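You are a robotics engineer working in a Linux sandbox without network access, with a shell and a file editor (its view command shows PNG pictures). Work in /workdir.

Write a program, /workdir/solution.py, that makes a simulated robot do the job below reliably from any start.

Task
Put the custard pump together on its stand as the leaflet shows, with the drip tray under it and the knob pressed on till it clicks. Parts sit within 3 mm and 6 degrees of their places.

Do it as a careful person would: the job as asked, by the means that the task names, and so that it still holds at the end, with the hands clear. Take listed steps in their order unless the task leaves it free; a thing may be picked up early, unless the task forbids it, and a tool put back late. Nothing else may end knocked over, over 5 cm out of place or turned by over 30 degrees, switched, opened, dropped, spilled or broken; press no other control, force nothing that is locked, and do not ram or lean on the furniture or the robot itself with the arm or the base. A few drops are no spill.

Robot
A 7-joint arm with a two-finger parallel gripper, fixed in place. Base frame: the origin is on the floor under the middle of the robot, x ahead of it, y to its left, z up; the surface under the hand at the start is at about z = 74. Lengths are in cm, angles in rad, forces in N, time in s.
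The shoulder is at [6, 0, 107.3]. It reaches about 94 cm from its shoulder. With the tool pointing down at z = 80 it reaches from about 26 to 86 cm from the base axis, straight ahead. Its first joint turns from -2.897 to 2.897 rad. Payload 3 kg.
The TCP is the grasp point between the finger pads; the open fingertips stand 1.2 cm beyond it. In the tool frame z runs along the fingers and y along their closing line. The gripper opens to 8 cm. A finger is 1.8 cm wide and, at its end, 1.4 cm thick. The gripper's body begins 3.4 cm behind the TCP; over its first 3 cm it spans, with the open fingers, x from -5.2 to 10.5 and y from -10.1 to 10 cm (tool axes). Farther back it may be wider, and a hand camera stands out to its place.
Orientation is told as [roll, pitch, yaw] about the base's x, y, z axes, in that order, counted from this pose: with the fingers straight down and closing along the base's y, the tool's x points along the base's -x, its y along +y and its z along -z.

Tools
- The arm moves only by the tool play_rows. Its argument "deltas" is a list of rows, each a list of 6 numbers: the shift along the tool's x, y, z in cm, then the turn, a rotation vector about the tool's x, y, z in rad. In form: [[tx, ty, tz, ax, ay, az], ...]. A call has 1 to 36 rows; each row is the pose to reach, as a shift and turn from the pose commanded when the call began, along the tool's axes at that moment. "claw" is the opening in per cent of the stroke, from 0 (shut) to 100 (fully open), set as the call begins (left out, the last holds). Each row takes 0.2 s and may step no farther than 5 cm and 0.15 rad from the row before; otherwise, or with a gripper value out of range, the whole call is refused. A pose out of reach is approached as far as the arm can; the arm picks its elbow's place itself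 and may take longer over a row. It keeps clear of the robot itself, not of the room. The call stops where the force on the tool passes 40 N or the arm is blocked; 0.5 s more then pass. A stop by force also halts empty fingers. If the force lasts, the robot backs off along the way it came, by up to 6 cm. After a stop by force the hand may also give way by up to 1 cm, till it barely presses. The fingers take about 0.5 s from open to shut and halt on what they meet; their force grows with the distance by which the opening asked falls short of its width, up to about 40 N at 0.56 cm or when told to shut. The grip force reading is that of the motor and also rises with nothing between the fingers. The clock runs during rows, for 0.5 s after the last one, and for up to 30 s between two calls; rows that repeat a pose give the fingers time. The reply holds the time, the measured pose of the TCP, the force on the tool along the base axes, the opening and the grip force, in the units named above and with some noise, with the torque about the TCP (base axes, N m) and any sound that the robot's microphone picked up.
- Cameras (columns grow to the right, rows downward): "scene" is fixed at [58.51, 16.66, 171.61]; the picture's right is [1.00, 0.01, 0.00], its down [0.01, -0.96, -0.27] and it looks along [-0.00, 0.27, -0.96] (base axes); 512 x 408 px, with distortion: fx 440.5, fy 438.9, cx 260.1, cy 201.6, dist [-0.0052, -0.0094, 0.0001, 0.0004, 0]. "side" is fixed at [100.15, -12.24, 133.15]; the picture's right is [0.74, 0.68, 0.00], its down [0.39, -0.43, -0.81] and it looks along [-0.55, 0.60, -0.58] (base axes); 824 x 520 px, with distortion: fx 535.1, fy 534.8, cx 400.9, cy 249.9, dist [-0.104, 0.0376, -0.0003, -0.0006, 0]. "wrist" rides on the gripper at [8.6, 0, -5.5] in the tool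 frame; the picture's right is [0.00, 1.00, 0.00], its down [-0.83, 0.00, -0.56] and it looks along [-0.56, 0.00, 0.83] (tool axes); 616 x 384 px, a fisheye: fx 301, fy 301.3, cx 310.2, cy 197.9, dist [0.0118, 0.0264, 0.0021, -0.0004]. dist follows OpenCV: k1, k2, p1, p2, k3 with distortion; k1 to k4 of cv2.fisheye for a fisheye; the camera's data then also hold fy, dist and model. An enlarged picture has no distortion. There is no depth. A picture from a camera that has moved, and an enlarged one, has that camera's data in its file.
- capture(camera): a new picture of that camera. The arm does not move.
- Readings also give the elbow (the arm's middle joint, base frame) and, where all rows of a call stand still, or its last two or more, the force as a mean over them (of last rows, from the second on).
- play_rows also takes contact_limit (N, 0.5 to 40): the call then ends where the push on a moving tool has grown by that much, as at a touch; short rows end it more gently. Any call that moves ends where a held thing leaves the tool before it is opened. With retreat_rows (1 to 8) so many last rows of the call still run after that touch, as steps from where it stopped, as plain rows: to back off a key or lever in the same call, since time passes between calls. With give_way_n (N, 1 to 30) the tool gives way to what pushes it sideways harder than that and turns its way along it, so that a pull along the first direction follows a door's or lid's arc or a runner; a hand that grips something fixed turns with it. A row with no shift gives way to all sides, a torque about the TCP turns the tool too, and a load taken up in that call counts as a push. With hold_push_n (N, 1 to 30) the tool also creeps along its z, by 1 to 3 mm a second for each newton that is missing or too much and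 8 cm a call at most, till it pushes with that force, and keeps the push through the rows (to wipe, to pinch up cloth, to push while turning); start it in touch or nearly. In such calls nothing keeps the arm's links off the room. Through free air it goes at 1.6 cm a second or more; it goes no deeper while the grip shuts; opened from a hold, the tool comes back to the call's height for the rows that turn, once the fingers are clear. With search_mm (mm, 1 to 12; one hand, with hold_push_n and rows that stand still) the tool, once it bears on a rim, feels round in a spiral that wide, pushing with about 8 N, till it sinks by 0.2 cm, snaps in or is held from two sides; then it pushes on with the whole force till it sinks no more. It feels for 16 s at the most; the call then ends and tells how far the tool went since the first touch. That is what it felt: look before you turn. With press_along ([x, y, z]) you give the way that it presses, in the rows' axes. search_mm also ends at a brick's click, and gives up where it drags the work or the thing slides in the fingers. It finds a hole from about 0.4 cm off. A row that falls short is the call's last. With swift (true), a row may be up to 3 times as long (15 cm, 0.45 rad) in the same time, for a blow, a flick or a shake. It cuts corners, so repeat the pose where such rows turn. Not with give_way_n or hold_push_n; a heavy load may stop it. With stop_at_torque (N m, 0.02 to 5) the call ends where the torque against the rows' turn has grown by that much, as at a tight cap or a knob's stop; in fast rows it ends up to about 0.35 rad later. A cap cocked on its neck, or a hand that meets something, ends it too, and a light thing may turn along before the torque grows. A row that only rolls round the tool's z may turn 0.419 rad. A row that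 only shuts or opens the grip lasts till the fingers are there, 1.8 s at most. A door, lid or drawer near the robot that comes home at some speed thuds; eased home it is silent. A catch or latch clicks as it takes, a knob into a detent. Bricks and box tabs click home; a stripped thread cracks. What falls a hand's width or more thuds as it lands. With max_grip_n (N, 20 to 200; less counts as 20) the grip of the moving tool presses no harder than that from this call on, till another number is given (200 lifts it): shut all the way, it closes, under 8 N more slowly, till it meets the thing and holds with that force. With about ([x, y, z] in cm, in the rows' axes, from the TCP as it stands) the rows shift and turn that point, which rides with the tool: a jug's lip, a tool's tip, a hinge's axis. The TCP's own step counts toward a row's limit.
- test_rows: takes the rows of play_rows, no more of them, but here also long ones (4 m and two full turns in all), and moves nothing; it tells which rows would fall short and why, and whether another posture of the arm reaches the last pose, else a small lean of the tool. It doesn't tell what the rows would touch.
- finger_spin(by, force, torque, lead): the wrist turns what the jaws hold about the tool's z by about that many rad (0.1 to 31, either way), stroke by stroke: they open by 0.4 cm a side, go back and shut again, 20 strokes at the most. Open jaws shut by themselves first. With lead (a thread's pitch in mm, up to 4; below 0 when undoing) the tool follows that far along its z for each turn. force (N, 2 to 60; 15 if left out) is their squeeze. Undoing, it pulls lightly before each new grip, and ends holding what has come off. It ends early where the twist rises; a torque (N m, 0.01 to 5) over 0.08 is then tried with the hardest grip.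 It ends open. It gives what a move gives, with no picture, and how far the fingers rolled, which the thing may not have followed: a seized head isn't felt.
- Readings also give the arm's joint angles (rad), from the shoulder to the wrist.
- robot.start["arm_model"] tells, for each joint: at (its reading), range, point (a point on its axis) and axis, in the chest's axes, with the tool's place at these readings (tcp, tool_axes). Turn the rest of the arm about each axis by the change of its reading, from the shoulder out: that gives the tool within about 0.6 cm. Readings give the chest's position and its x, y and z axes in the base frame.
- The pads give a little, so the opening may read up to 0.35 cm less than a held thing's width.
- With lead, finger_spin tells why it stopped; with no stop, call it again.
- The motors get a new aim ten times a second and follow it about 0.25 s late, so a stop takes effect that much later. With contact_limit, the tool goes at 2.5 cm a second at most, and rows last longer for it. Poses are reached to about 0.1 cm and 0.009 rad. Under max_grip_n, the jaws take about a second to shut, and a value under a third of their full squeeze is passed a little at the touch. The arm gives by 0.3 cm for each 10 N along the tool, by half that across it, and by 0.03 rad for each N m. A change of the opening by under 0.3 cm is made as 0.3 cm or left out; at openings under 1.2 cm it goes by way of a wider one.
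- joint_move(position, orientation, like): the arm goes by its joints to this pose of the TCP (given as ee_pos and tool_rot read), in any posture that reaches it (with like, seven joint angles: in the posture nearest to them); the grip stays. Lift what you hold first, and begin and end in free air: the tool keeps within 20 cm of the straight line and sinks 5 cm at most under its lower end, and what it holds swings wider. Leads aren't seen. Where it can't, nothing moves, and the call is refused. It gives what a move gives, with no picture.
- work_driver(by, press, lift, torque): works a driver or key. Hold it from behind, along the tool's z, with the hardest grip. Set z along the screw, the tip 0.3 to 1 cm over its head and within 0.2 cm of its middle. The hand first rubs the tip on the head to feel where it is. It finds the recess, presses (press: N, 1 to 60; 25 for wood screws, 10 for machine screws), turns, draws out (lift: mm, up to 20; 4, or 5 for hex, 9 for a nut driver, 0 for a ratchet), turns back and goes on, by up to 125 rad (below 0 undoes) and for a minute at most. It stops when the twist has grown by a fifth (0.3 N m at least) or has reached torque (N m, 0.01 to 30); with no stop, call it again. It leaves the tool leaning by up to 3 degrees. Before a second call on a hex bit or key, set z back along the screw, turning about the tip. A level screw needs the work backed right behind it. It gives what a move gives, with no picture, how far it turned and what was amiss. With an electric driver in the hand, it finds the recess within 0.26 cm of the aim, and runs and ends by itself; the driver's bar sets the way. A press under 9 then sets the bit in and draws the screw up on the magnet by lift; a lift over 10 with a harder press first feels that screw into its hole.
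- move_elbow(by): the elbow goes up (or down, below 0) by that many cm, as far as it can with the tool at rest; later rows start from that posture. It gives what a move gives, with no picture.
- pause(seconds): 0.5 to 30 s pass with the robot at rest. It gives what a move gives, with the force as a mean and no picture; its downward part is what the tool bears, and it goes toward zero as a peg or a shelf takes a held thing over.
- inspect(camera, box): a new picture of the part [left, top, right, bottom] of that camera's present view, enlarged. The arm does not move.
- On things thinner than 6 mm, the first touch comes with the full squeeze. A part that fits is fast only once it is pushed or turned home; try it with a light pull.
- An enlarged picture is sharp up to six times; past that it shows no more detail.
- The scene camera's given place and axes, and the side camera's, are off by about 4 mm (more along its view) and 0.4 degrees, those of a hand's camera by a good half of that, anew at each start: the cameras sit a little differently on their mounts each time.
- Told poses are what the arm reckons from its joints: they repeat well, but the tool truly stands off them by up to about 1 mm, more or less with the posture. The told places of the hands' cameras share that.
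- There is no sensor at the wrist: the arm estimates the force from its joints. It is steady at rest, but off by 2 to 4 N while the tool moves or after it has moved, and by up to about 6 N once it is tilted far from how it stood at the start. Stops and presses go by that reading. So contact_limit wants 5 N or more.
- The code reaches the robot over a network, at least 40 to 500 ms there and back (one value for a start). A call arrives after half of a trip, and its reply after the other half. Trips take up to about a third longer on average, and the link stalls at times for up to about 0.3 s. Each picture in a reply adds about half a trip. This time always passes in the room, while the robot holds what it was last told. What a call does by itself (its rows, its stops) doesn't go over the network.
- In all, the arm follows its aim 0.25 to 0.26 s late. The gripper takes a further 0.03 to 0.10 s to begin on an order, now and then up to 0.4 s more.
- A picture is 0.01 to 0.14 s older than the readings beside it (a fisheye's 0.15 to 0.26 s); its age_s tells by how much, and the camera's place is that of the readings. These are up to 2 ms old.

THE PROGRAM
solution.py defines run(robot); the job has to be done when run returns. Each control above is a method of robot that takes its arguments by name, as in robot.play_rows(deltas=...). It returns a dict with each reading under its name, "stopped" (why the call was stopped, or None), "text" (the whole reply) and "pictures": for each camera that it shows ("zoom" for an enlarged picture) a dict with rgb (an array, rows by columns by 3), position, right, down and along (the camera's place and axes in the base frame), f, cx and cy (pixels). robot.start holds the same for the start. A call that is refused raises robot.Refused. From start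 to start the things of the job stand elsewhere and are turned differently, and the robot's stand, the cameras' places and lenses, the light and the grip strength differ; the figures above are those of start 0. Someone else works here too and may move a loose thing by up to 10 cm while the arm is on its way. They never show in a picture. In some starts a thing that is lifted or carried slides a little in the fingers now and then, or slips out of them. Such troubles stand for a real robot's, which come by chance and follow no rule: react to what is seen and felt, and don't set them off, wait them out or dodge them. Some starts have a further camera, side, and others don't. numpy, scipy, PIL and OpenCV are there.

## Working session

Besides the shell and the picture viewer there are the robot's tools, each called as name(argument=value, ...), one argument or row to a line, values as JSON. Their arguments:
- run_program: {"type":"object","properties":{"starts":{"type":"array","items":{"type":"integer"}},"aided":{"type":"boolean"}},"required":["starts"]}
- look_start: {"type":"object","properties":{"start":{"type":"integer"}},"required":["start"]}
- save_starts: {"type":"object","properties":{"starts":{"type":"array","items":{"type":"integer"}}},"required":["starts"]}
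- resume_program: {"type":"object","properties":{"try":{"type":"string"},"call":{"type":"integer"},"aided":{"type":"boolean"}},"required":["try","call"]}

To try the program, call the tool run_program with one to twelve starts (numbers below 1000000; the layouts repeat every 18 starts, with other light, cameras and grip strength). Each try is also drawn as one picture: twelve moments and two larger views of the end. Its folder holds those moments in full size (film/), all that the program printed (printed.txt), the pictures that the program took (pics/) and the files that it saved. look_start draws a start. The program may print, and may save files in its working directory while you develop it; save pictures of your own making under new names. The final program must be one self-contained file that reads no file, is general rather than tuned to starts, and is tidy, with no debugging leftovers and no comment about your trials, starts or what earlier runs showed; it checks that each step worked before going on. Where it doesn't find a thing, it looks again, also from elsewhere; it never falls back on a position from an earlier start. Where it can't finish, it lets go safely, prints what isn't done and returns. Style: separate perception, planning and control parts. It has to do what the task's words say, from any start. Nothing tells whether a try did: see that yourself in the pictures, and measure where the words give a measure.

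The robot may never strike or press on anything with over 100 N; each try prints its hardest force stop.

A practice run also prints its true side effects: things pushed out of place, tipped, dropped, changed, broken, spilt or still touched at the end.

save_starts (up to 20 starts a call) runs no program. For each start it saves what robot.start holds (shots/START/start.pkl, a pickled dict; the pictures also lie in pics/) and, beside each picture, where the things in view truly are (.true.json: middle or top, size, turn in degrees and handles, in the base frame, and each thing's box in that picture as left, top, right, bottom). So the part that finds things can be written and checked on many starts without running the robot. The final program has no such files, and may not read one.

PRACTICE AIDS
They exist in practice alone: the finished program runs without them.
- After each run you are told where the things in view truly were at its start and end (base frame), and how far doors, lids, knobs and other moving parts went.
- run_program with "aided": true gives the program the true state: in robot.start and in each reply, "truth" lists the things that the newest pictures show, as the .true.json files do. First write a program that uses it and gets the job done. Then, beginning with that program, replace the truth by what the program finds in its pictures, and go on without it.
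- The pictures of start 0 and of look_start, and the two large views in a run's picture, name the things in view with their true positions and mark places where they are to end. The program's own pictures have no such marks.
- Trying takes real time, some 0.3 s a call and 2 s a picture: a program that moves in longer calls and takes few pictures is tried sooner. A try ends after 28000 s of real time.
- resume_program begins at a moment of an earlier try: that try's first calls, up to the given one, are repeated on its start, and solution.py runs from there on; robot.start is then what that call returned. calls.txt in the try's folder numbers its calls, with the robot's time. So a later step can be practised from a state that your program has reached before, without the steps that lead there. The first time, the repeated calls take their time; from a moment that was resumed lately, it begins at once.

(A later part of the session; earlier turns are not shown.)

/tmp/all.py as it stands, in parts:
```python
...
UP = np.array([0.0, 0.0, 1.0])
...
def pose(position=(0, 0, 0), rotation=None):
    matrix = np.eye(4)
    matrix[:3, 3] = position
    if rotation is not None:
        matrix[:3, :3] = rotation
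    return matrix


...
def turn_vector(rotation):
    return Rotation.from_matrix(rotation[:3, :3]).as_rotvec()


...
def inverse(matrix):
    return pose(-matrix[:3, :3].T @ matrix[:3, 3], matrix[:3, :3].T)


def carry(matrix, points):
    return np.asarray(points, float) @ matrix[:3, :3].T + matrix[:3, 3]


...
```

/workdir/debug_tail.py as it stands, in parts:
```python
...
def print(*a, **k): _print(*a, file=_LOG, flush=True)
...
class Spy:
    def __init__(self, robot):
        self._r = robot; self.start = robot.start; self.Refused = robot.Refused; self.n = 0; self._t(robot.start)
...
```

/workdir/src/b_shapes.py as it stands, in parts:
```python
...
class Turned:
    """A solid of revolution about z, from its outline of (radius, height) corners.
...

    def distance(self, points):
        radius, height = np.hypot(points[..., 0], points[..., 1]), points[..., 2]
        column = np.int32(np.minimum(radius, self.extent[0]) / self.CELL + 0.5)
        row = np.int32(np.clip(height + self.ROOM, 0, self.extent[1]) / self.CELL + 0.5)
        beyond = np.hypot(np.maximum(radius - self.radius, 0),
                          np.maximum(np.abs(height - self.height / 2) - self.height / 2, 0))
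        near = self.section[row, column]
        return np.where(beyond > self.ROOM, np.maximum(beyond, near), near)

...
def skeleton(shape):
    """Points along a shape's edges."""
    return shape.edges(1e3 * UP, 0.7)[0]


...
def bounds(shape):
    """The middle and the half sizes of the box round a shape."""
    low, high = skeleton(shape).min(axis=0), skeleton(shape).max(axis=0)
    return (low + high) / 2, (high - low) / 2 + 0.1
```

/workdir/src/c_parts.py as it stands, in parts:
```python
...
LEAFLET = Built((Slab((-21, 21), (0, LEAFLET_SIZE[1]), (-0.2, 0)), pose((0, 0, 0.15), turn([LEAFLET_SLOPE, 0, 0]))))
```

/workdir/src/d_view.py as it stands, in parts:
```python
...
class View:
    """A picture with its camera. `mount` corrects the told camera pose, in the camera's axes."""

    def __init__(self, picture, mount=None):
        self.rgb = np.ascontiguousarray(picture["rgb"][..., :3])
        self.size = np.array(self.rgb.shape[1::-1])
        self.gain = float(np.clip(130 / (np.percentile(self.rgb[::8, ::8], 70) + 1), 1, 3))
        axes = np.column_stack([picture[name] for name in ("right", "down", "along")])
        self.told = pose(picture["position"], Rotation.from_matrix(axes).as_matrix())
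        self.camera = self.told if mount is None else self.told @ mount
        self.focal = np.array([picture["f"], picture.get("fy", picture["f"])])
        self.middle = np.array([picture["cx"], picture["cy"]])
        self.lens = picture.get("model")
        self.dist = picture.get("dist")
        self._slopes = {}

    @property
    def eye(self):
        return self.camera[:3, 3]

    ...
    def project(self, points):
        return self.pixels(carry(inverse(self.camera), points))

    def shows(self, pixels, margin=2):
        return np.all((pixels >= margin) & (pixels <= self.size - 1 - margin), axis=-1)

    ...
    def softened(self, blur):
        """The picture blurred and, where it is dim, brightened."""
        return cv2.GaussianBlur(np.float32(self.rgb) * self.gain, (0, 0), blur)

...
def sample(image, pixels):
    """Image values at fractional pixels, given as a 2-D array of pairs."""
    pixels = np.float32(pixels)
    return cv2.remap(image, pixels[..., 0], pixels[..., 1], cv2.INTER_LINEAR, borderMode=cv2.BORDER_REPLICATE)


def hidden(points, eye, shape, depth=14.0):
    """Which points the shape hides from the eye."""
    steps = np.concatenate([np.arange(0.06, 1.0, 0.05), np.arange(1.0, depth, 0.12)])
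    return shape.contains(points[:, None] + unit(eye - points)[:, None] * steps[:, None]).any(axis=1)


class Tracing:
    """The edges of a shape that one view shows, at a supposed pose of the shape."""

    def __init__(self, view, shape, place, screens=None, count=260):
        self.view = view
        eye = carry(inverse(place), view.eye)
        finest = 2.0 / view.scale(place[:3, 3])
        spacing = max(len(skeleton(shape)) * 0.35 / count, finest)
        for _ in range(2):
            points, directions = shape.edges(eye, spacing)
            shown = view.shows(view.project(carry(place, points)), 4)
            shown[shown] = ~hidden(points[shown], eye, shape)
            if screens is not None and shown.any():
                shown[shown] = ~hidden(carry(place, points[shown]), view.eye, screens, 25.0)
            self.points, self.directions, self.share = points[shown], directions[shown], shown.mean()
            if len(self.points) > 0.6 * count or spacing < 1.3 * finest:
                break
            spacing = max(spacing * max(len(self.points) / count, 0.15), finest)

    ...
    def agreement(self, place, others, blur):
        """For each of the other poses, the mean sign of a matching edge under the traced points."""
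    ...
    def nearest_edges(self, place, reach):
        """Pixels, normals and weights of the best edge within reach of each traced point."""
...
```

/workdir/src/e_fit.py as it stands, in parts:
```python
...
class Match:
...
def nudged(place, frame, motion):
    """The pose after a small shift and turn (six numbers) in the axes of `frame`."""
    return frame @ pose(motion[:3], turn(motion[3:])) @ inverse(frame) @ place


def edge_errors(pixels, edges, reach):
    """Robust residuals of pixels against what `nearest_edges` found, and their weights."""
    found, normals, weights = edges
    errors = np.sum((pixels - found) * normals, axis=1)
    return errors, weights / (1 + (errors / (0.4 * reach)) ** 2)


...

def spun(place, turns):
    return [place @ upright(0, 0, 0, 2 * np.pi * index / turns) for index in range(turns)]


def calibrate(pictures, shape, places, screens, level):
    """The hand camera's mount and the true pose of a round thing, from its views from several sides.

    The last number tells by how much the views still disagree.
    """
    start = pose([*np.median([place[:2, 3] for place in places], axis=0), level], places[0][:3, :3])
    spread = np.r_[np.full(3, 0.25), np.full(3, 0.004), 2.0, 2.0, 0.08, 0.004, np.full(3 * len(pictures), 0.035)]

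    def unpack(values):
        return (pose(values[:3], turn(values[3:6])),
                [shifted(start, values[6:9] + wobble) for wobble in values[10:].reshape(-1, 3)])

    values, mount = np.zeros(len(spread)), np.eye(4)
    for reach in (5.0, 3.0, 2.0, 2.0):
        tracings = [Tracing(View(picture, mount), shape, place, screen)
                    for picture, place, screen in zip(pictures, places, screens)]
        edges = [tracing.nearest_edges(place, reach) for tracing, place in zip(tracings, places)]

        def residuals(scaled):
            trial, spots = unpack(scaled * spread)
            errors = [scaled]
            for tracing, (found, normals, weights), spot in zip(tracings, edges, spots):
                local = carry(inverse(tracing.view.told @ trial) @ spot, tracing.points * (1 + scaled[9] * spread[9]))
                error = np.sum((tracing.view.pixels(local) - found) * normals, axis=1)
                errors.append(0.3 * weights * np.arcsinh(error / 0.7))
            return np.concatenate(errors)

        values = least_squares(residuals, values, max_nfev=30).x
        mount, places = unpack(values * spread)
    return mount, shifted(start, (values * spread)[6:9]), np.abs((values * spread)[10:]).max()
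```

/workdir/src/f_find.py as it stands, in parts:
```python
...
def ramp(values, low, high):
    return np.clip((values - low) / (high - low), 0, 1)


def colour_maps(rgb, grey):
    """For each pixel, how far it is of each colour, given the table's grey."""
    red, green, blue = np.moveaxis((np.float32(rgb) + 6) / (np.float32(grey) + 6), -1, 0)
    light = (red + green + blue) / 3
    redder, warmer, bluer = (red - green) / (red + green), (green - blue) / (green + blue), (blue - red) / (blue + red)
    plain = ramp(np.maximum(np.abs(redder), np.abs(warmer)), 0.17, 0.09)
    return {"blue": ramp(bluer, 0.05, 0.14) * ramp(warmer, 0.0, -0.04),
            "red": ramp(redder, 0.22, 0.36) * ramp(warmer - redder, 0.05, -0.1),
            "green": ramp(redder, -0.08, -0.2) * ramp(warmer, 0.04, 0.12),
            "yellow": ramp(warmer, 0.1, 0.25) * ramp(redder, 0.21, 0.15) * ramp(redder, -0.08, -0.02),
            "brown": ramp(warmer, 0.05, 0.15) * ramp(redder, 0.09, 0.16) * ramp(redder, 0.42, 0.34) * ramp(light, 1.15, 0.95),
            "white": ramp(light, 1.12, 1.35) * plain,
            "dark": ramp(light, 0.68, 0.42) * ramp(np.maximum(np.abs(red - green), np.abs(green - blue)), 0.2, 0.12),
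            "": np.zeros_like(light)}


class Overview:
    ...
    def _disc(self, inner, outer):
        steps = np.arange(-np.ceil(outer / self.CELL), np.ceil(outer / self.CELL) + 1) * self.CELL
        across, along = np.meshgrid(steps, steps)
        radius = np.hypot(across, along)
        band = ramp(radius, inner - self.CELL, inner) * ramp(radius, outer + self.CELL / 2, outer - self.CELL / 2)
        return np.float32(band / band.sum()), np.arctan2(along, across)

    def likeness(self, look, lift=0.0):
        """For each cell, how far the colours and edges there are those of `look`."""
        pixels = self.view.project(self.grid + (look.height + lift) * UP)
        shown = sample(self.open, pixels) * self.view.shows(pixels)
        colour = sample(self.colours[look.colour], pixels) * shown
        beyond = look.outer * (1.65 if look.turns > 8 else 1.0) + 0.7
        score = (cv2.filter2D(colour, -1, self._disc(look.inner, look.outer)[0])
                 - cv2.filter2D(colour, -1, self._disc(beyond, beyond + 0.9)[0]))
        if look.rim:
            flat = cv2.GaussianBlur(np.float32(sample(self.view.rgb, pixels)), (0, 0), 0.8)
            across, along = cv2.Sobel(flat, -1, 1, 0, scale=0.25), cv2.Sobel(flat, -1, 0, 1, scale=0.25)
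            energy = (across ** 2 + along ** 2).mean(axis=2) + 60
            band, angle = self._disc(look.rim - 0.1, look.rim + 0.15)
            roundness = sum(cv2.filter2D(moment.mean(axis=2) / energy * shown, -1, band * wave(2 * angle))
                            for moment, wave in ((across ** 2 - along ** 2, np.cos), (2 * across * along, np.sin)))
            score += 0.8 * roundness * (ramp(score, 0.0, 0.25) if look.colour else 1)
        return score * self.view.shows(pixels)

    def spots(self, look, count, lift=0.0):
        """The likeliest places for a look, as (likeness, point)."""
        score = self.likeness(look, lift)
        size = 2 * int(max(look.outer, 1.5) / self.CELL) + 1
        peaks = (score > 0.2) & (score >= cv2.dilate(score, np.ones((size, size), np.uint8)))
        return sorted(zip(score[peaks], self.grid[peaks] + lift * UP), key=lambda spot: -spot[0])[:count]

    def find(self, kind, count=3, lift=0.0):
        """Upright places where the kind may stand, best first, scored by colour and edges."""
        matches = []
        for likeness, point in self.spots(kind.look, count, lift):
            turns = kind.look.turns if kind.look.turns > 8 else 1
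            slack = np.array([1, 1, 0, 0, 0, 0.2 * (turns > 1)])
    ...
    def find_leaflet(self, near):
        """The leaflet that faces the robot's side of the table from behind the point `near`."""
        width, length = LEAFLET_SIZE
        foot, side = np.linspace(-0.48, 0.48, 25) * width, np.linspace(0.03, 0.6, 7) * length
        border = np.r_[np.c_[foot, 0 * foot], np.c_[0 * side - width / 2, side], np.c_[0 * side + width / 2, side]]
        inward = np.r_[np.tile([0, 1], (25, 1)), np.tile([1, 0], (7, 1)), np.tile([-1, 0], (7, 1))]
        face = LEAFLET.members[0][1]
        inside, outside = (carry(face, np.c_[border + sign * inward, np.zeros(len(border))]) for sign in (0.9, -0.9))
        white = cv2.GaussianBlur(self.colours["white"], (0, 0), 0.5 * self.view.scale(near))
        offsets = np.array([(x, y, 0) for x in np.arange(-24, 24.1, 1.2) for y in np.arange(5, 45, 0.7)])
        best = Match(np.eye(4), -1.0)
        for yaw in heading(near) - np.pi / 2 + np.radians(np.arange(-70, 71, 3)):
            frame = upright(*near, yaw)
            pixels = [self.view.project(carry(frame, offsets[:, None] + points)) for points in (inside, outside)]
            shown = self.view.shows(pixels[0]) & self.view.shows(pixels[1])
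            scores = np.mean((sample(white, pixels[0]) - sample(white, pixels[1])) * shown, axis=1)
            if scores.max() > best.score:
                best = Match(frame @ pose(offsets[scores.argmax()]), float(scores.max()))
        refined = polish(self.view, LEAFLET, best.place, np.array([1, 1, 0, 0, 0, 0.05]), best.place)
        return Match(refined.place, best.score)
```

View /tmp/m.jpg

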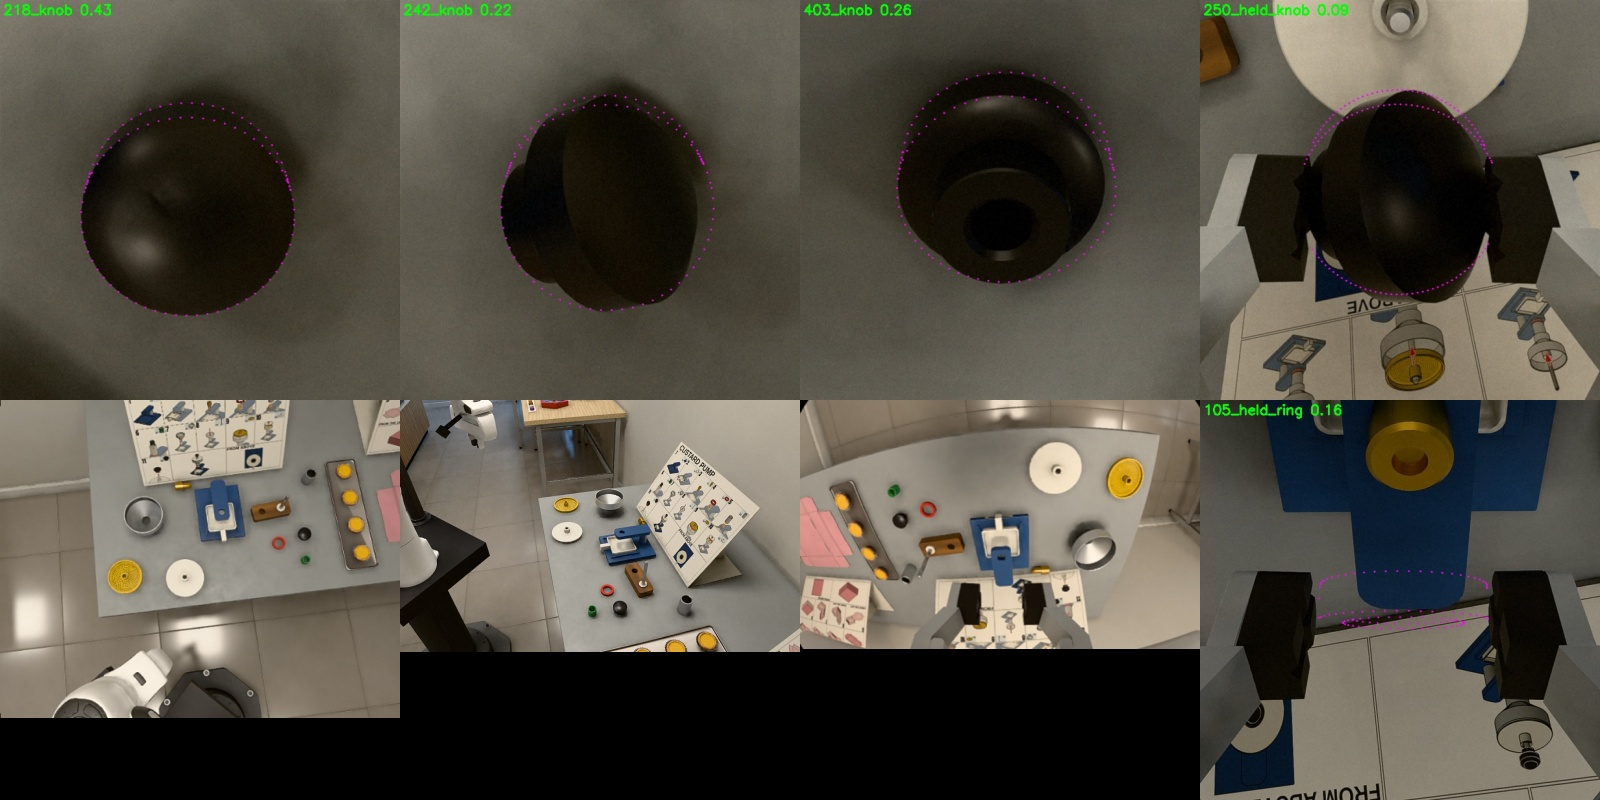

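```bash
cd /workdir && rm -rf /tmp/src_bak2 && cp -r src /tmp/src_bak2 && cp debug_tail.py /tmp/debug_tail_bak2.py && cat runs/020_start*/log.txt | grep -a "^   standing\|^   seated\|^   held" | grep -av "/58\|/59\|/18\|/17" | python3 -c "
import sys,re,collections
d=collections.defaultdict(list)
for l in sys.stdin:
    m=re.match(r'   (\w+) ([a-z ]+) (-?[\d.]+)(/[\d.]+)?',l); k=m[1]
    if k=='held': k+='1' if m[4]=='/0.00' else '2'
    d[m[2],k].append(float(m[3]))
for n in sorted({a for a,b in d}): print(n.ljust(10), ' '.join('%s %.2f-%.2f'%(k,min(v),max(v)) for (a,k),v in sorted(d.items()) if a==n))
"
python3 - <<'E'
def sub(path, old, new, n=1):
    s = open(path).read(); assert s.count(old) >= 1, (path, old); open(path, 'w').write(s.replace(old, new, n))
d='src/d_view.py'
sub(d, '''    """A picture with its camera. `mount` corrects the told camera pose, in the camera's axes."""
''', '''    """A picture with its camera.

    `mount` corrects the told camera pose, in the camera's axes; `screens` is a shape that hides what is behind it.
    """
''')
sub(d, '''        self._slopes = {}
''', '''        self.screens = None
        self._slopes = {}
''')
sub(d, 'def __init__(self, view, shape, place, screens=None, count=260):', 'def __init__(self, view, shape, place, count=260):')
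sub(d, '''            if screens is not None and shown.any():
                shown[shown] = ~hidden(carry(place, points[shown]), view.eye, screens, 25.0)
            self.points, self.directions, self.share = points[shown], directions[shown], shown.mean()
''', '''            if view.screens is not None and shown.any():
                shown[shown] = ~hidden(carry(place, points[shown]), view.eye, view.screens, 25.0)
            self.points, self.directions = points[shown], directions[shown]
''')
s=open('src/e_fit.py').read()
i=s.index('def edge_errors'); j=s.index('def spun(')
s=s[:i]+'''def edge_pull(tracing, edges, place, frame, reach):
    """The normal equations of the small motion that brings traced points onto the edges found for them."""
    found, normals, weights = edges
    pixels = tracing.pixels(place)
    errors = np.sum((pixels - found) * normals, axis=1)
    slopes = np.array([np.sum((tracing.pixels(nudged(place, frame, 1e-4 * motion)) - pixels) * normals, axis=1) / 1e-4
                       for motion in np.eye(6)])
    weighted = slopes * weights * 25 / len(pixels) / ((0.4 * reach) ** 2 + errors ** 2)
    return weighted @ slopes.T, -weighted @ errors


def polish(views, shape, start, slack, frame, reach=6.0):
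    """Slides a shape onto the pictures' edges. `slack` is the spread allowed to each of its six motions."""
    slack, place, tracings = np.maximum(slack, 1e-6), start, []
    for stage, span in enumerate(np.maximum(reach * 0.62 ** np.arange(6), 2.0)):
        if stage % 2 == 0:
            tracings = [tracing for view in views if len((tracing := Tracing(view, shape, place)).points) >= 12]
        if not tracings:
            return Match(place, 0.0)
        edges = [tracing.nearest_edges(place, span) for tracing in tracings]
        for _ in range(3):
            stiffness, pull = map(sum, zip(*(edge_pull(*pair, place, frame, span) for pair in zip(tracings, edges))))
            moved = inverse(frame) @ place @ inverse(start) @ frame
            strain = np.clip(np.r_[moved[:3, 3], turn_vector(moved)] / slack, -30, 30)
            step = np.linalg.solve(stiffness * np.outer(slack, slack) + np.eye(6), pull * slack - strain)
            place = nudged(place, frame, step * slack)
    scores = [tracing.agreement(place, place[None], np.clip(tracing.view.scale(place[:3, 3]) / 40, 1.0, 2.0))[0]
              for tracing in tracings]
    return Match(place, float(sum(scores) / len(views)))


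def best_of(matches):
    return max(matches, key=lambda match: match.score)


def scan(views, shape, guesses, directions, span, keep=3, lifts=(0,), pitch=None):
    """Tries each guess on a grid of shifts along two directions, at each of the lifts.

    Gives the best poses and the grid's step in pixels.
    """
    scale = views[0].scale(guesses[0][:3, 3])
    count = int(span / pitch + 0.5 if pitch else np.clip(span * scale / 1.5, 2, 18 if len(guesses) < 4 else 9))
    steps = np.linspace(-span, span, 2 * count + 1)
    shifts = np.array(list(itertools.product(steps, steps, lifts))) @ np.vstack([directions, UP])
    step = span / count * scale
    found = []
    for guess in guesses:
        others = np.repeat(guess[None], len(shifts), axis=0)
        others[:, :3, 3] += shifts
        scores = sum(Tracing(view, shape, guess, 140 // len(views)).agreement(guess, others, max(0.6 * step, 1.0))
                     for view in views)
        for _ in range(2):
            best = scores.argmax()
            found.append(Match(others[best].copy(), float(scores[best])))
            scores[np.linalg.norm(shifts - shifts[best], axis=1) < 2.5 * span / count] = -1
    return sorted(found, key=lambda match: -match.score)[:keep], step


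def locate(view, shape, guesses, span, slack):
    """The best pose of a shape near the guesses, which may be off by `span` along the table."""
    found, step = scan([view], shape, guesses, np.eye(3)[:2], span)
    return best_of(polish([view], shape, match.place, slack, pose(middle_of(shape, match.place)), 2 + 1.5 * step)
                   for match in found)


'''+s[j:]
s=s.replace('def calibrate(pictures, shape, places, screens, level):','def calibrate(views, shape, places, level):')
s=s.replace('3 * len(pictures)','3 * len(views)').replace('''    values, mount = np.zeros(len(spread)), np.eye(4)
''','''    values = np.zeros(len(spread))
''').replace('''        tracings = [Tracing(View(picture, mount), shape, place, screen)
                    for picture, place, screen in zip(pictures, places, screens)]
''','''        tracings = [Tracing(view, shape, place) for view, place in zip(views, places)]
''').replace('''        mount, places = unpack(values * spread)
''','''        mount, places = unpack(values * spread)
        for view in views:
            view.camera = view.told @ mount
''')
open('src/e_fit.py','w').write(s)

b='src/b_shapes.py'
open(b,'a').write('''

def middle_of(shape, place):
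    return carry(place, bounds(shape)[0])


def lowest(shape, place):
    return carry(place, skeleton(shape))[:, 2].min()
''')
sub(b, '''    def distance(self, points):
        return np.hypot(np.maximum(np.hypot(points[..., 0], points[..., 1]) - self.radius, 0),''', '''    def sleeve(self):
        """The tube that the turns fill."""
        inner = self.middle - self.wire
        return Turned([(inner, 0), (self.radius, 0), (self.radius, self.height), (inner, self.height)])

    def distance(self, points):
        return np.hypot(np.maximum(np.hypot(points[..., 0], points[..., 1]) - self.radius, 0),''')

f='src/f_find.py'
sub(f, 'refined = polish(self.view, LEAFLET', 'refined = polish([self.view], LEAFLET')
sub(f, '''            "": np.zeros_like(light)}''', '''            "steel": ramp(np.abs(light - 0.95), 0.15, 0.4) * plain,
            "": np.zeros_like(light)}''')
sub(f, '''    def spots(self, look, count, lift=0.0):
        """The likeliest places for a look, as (likeness, point)."""
        score = self.likeness(look, lift)
        size = 2 * int(max(look.outer, 1.5) / self.CELL) + 1
        peaks = (score > 0.2) & (score >= cv2.dilate(score, np.ones((size, size), np.uint8)))
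        return sorted(zip(score[peaks], self.grid[peaks] + lift * UP), key=lambda spot: -spot[0])[:count]

    def find(self, kind, count=3, lift=0.0):
        """Upright places where the kind may stand, best first, scored by colour and edges."""
        matches = []
        for likeness, point in self.spots(kind.look, count, lift):
''', '''    def _peaks(self, score, least, apart):
        """The score's peaks as (score, point), highest first."""
        size = 2 * int(apart / self.CELL) + 1
        peaks = (score > least) & (score >= cv2.dilate(score, np.ones((size, size), np.uint8)))
        return sorted(zip(score[peaks], self.grid[peaks]), key=lambda peak: -peak[0])

    def strays(self, kind, earlier=None):
        """Patches that have the kind's colour and size, however it lies, as (likeness, point).

        What an earlier view showed too, or lies on a known thing, counts for less.
        """
        patch = self.colours[kind.rest.colour] * (0.35 + 0.65 * self.open)
        if earlier is not None:
            change = np.abs(self.view.softened(1.0) / (earlier.softened(1.0) + 8) - 0.95).max(axis=2)
            patch = patch * ramp(cv2.dilate(change, np.ones((3, 3), np.uint8)), 0.12, 0.3)
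        radius = min(kind.look.outer + 0.3, 4.5)
        pixels = self.view.project(self.grid + min(radius, 2.5) * UP)
        patch = sample(patch, pixels) * self.view.shows(pixels)
        score = (cv2.filter2D(patch, -1, self._disc(0, radius)[0])
                 - cv2.filter2D(patch, -1, self._disc(radius + 1.5, radius + 3)[0]))
        return self._peaks(score, 0.08, radius + 1.5)

    def find(self, kind, count=3):
        """Upright places where the kind may stand, best first, scored by colour and edges."""
        matches = []
        for likeness, point in self._peaks(self.likeness(kind.look), 0.2, max(kind.look.outer, 1.5))[:count]:
''')
sub(f, 'def likeness(self, look, lift=0.0):', 'def likeness(self, look):')
sub(f, '(look.height + lift) * UP', 'look.height * UP')
E
```

```text
barrel     held1 0.39-0.44 held2 0.42-0.46 seated 0.45-0.52 standing 0.40-0.52
drip tray  held1 0.32-0.52 held2 0.29-0.45 seated 0.43-0.61 standing 0.41-0.55
hopper     held1 0.44-0.49 held2 0.39-0.45 seated 0.42-0.47 standing 0.44-0.50
knob       held1 0.02-0.34 held2 0.06-0.42 seated 0.50-0.59 standing 0.42-0.52
lid        held1 0.44-0.48 held2 0.27-0.36 seated 0.34-0.44 standing 0.49-0.51
nozzle     held1 0.27-0.41 held2 0.36-0.46 seated 0.45-0.50 standing 0.41-0.53
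plunger    held1 0.36-0.49 held2 0.34-0.42 seated 0.41-0.48 standing 0.01-0.43
seal ring  held1 0.43-0.46 held2 0.16-0.41 seated 0.27-0.54 standing 0.51-0.54
sieve      held1 0.42-0.45 held2 0.34-0.38 seated 0.27-0.30 standing 0.43-0.47
spring     held1 0.24-0.28 held2 0.22-0.38 standing 0.28-0.38
stand      standing 0.33-0.40
```

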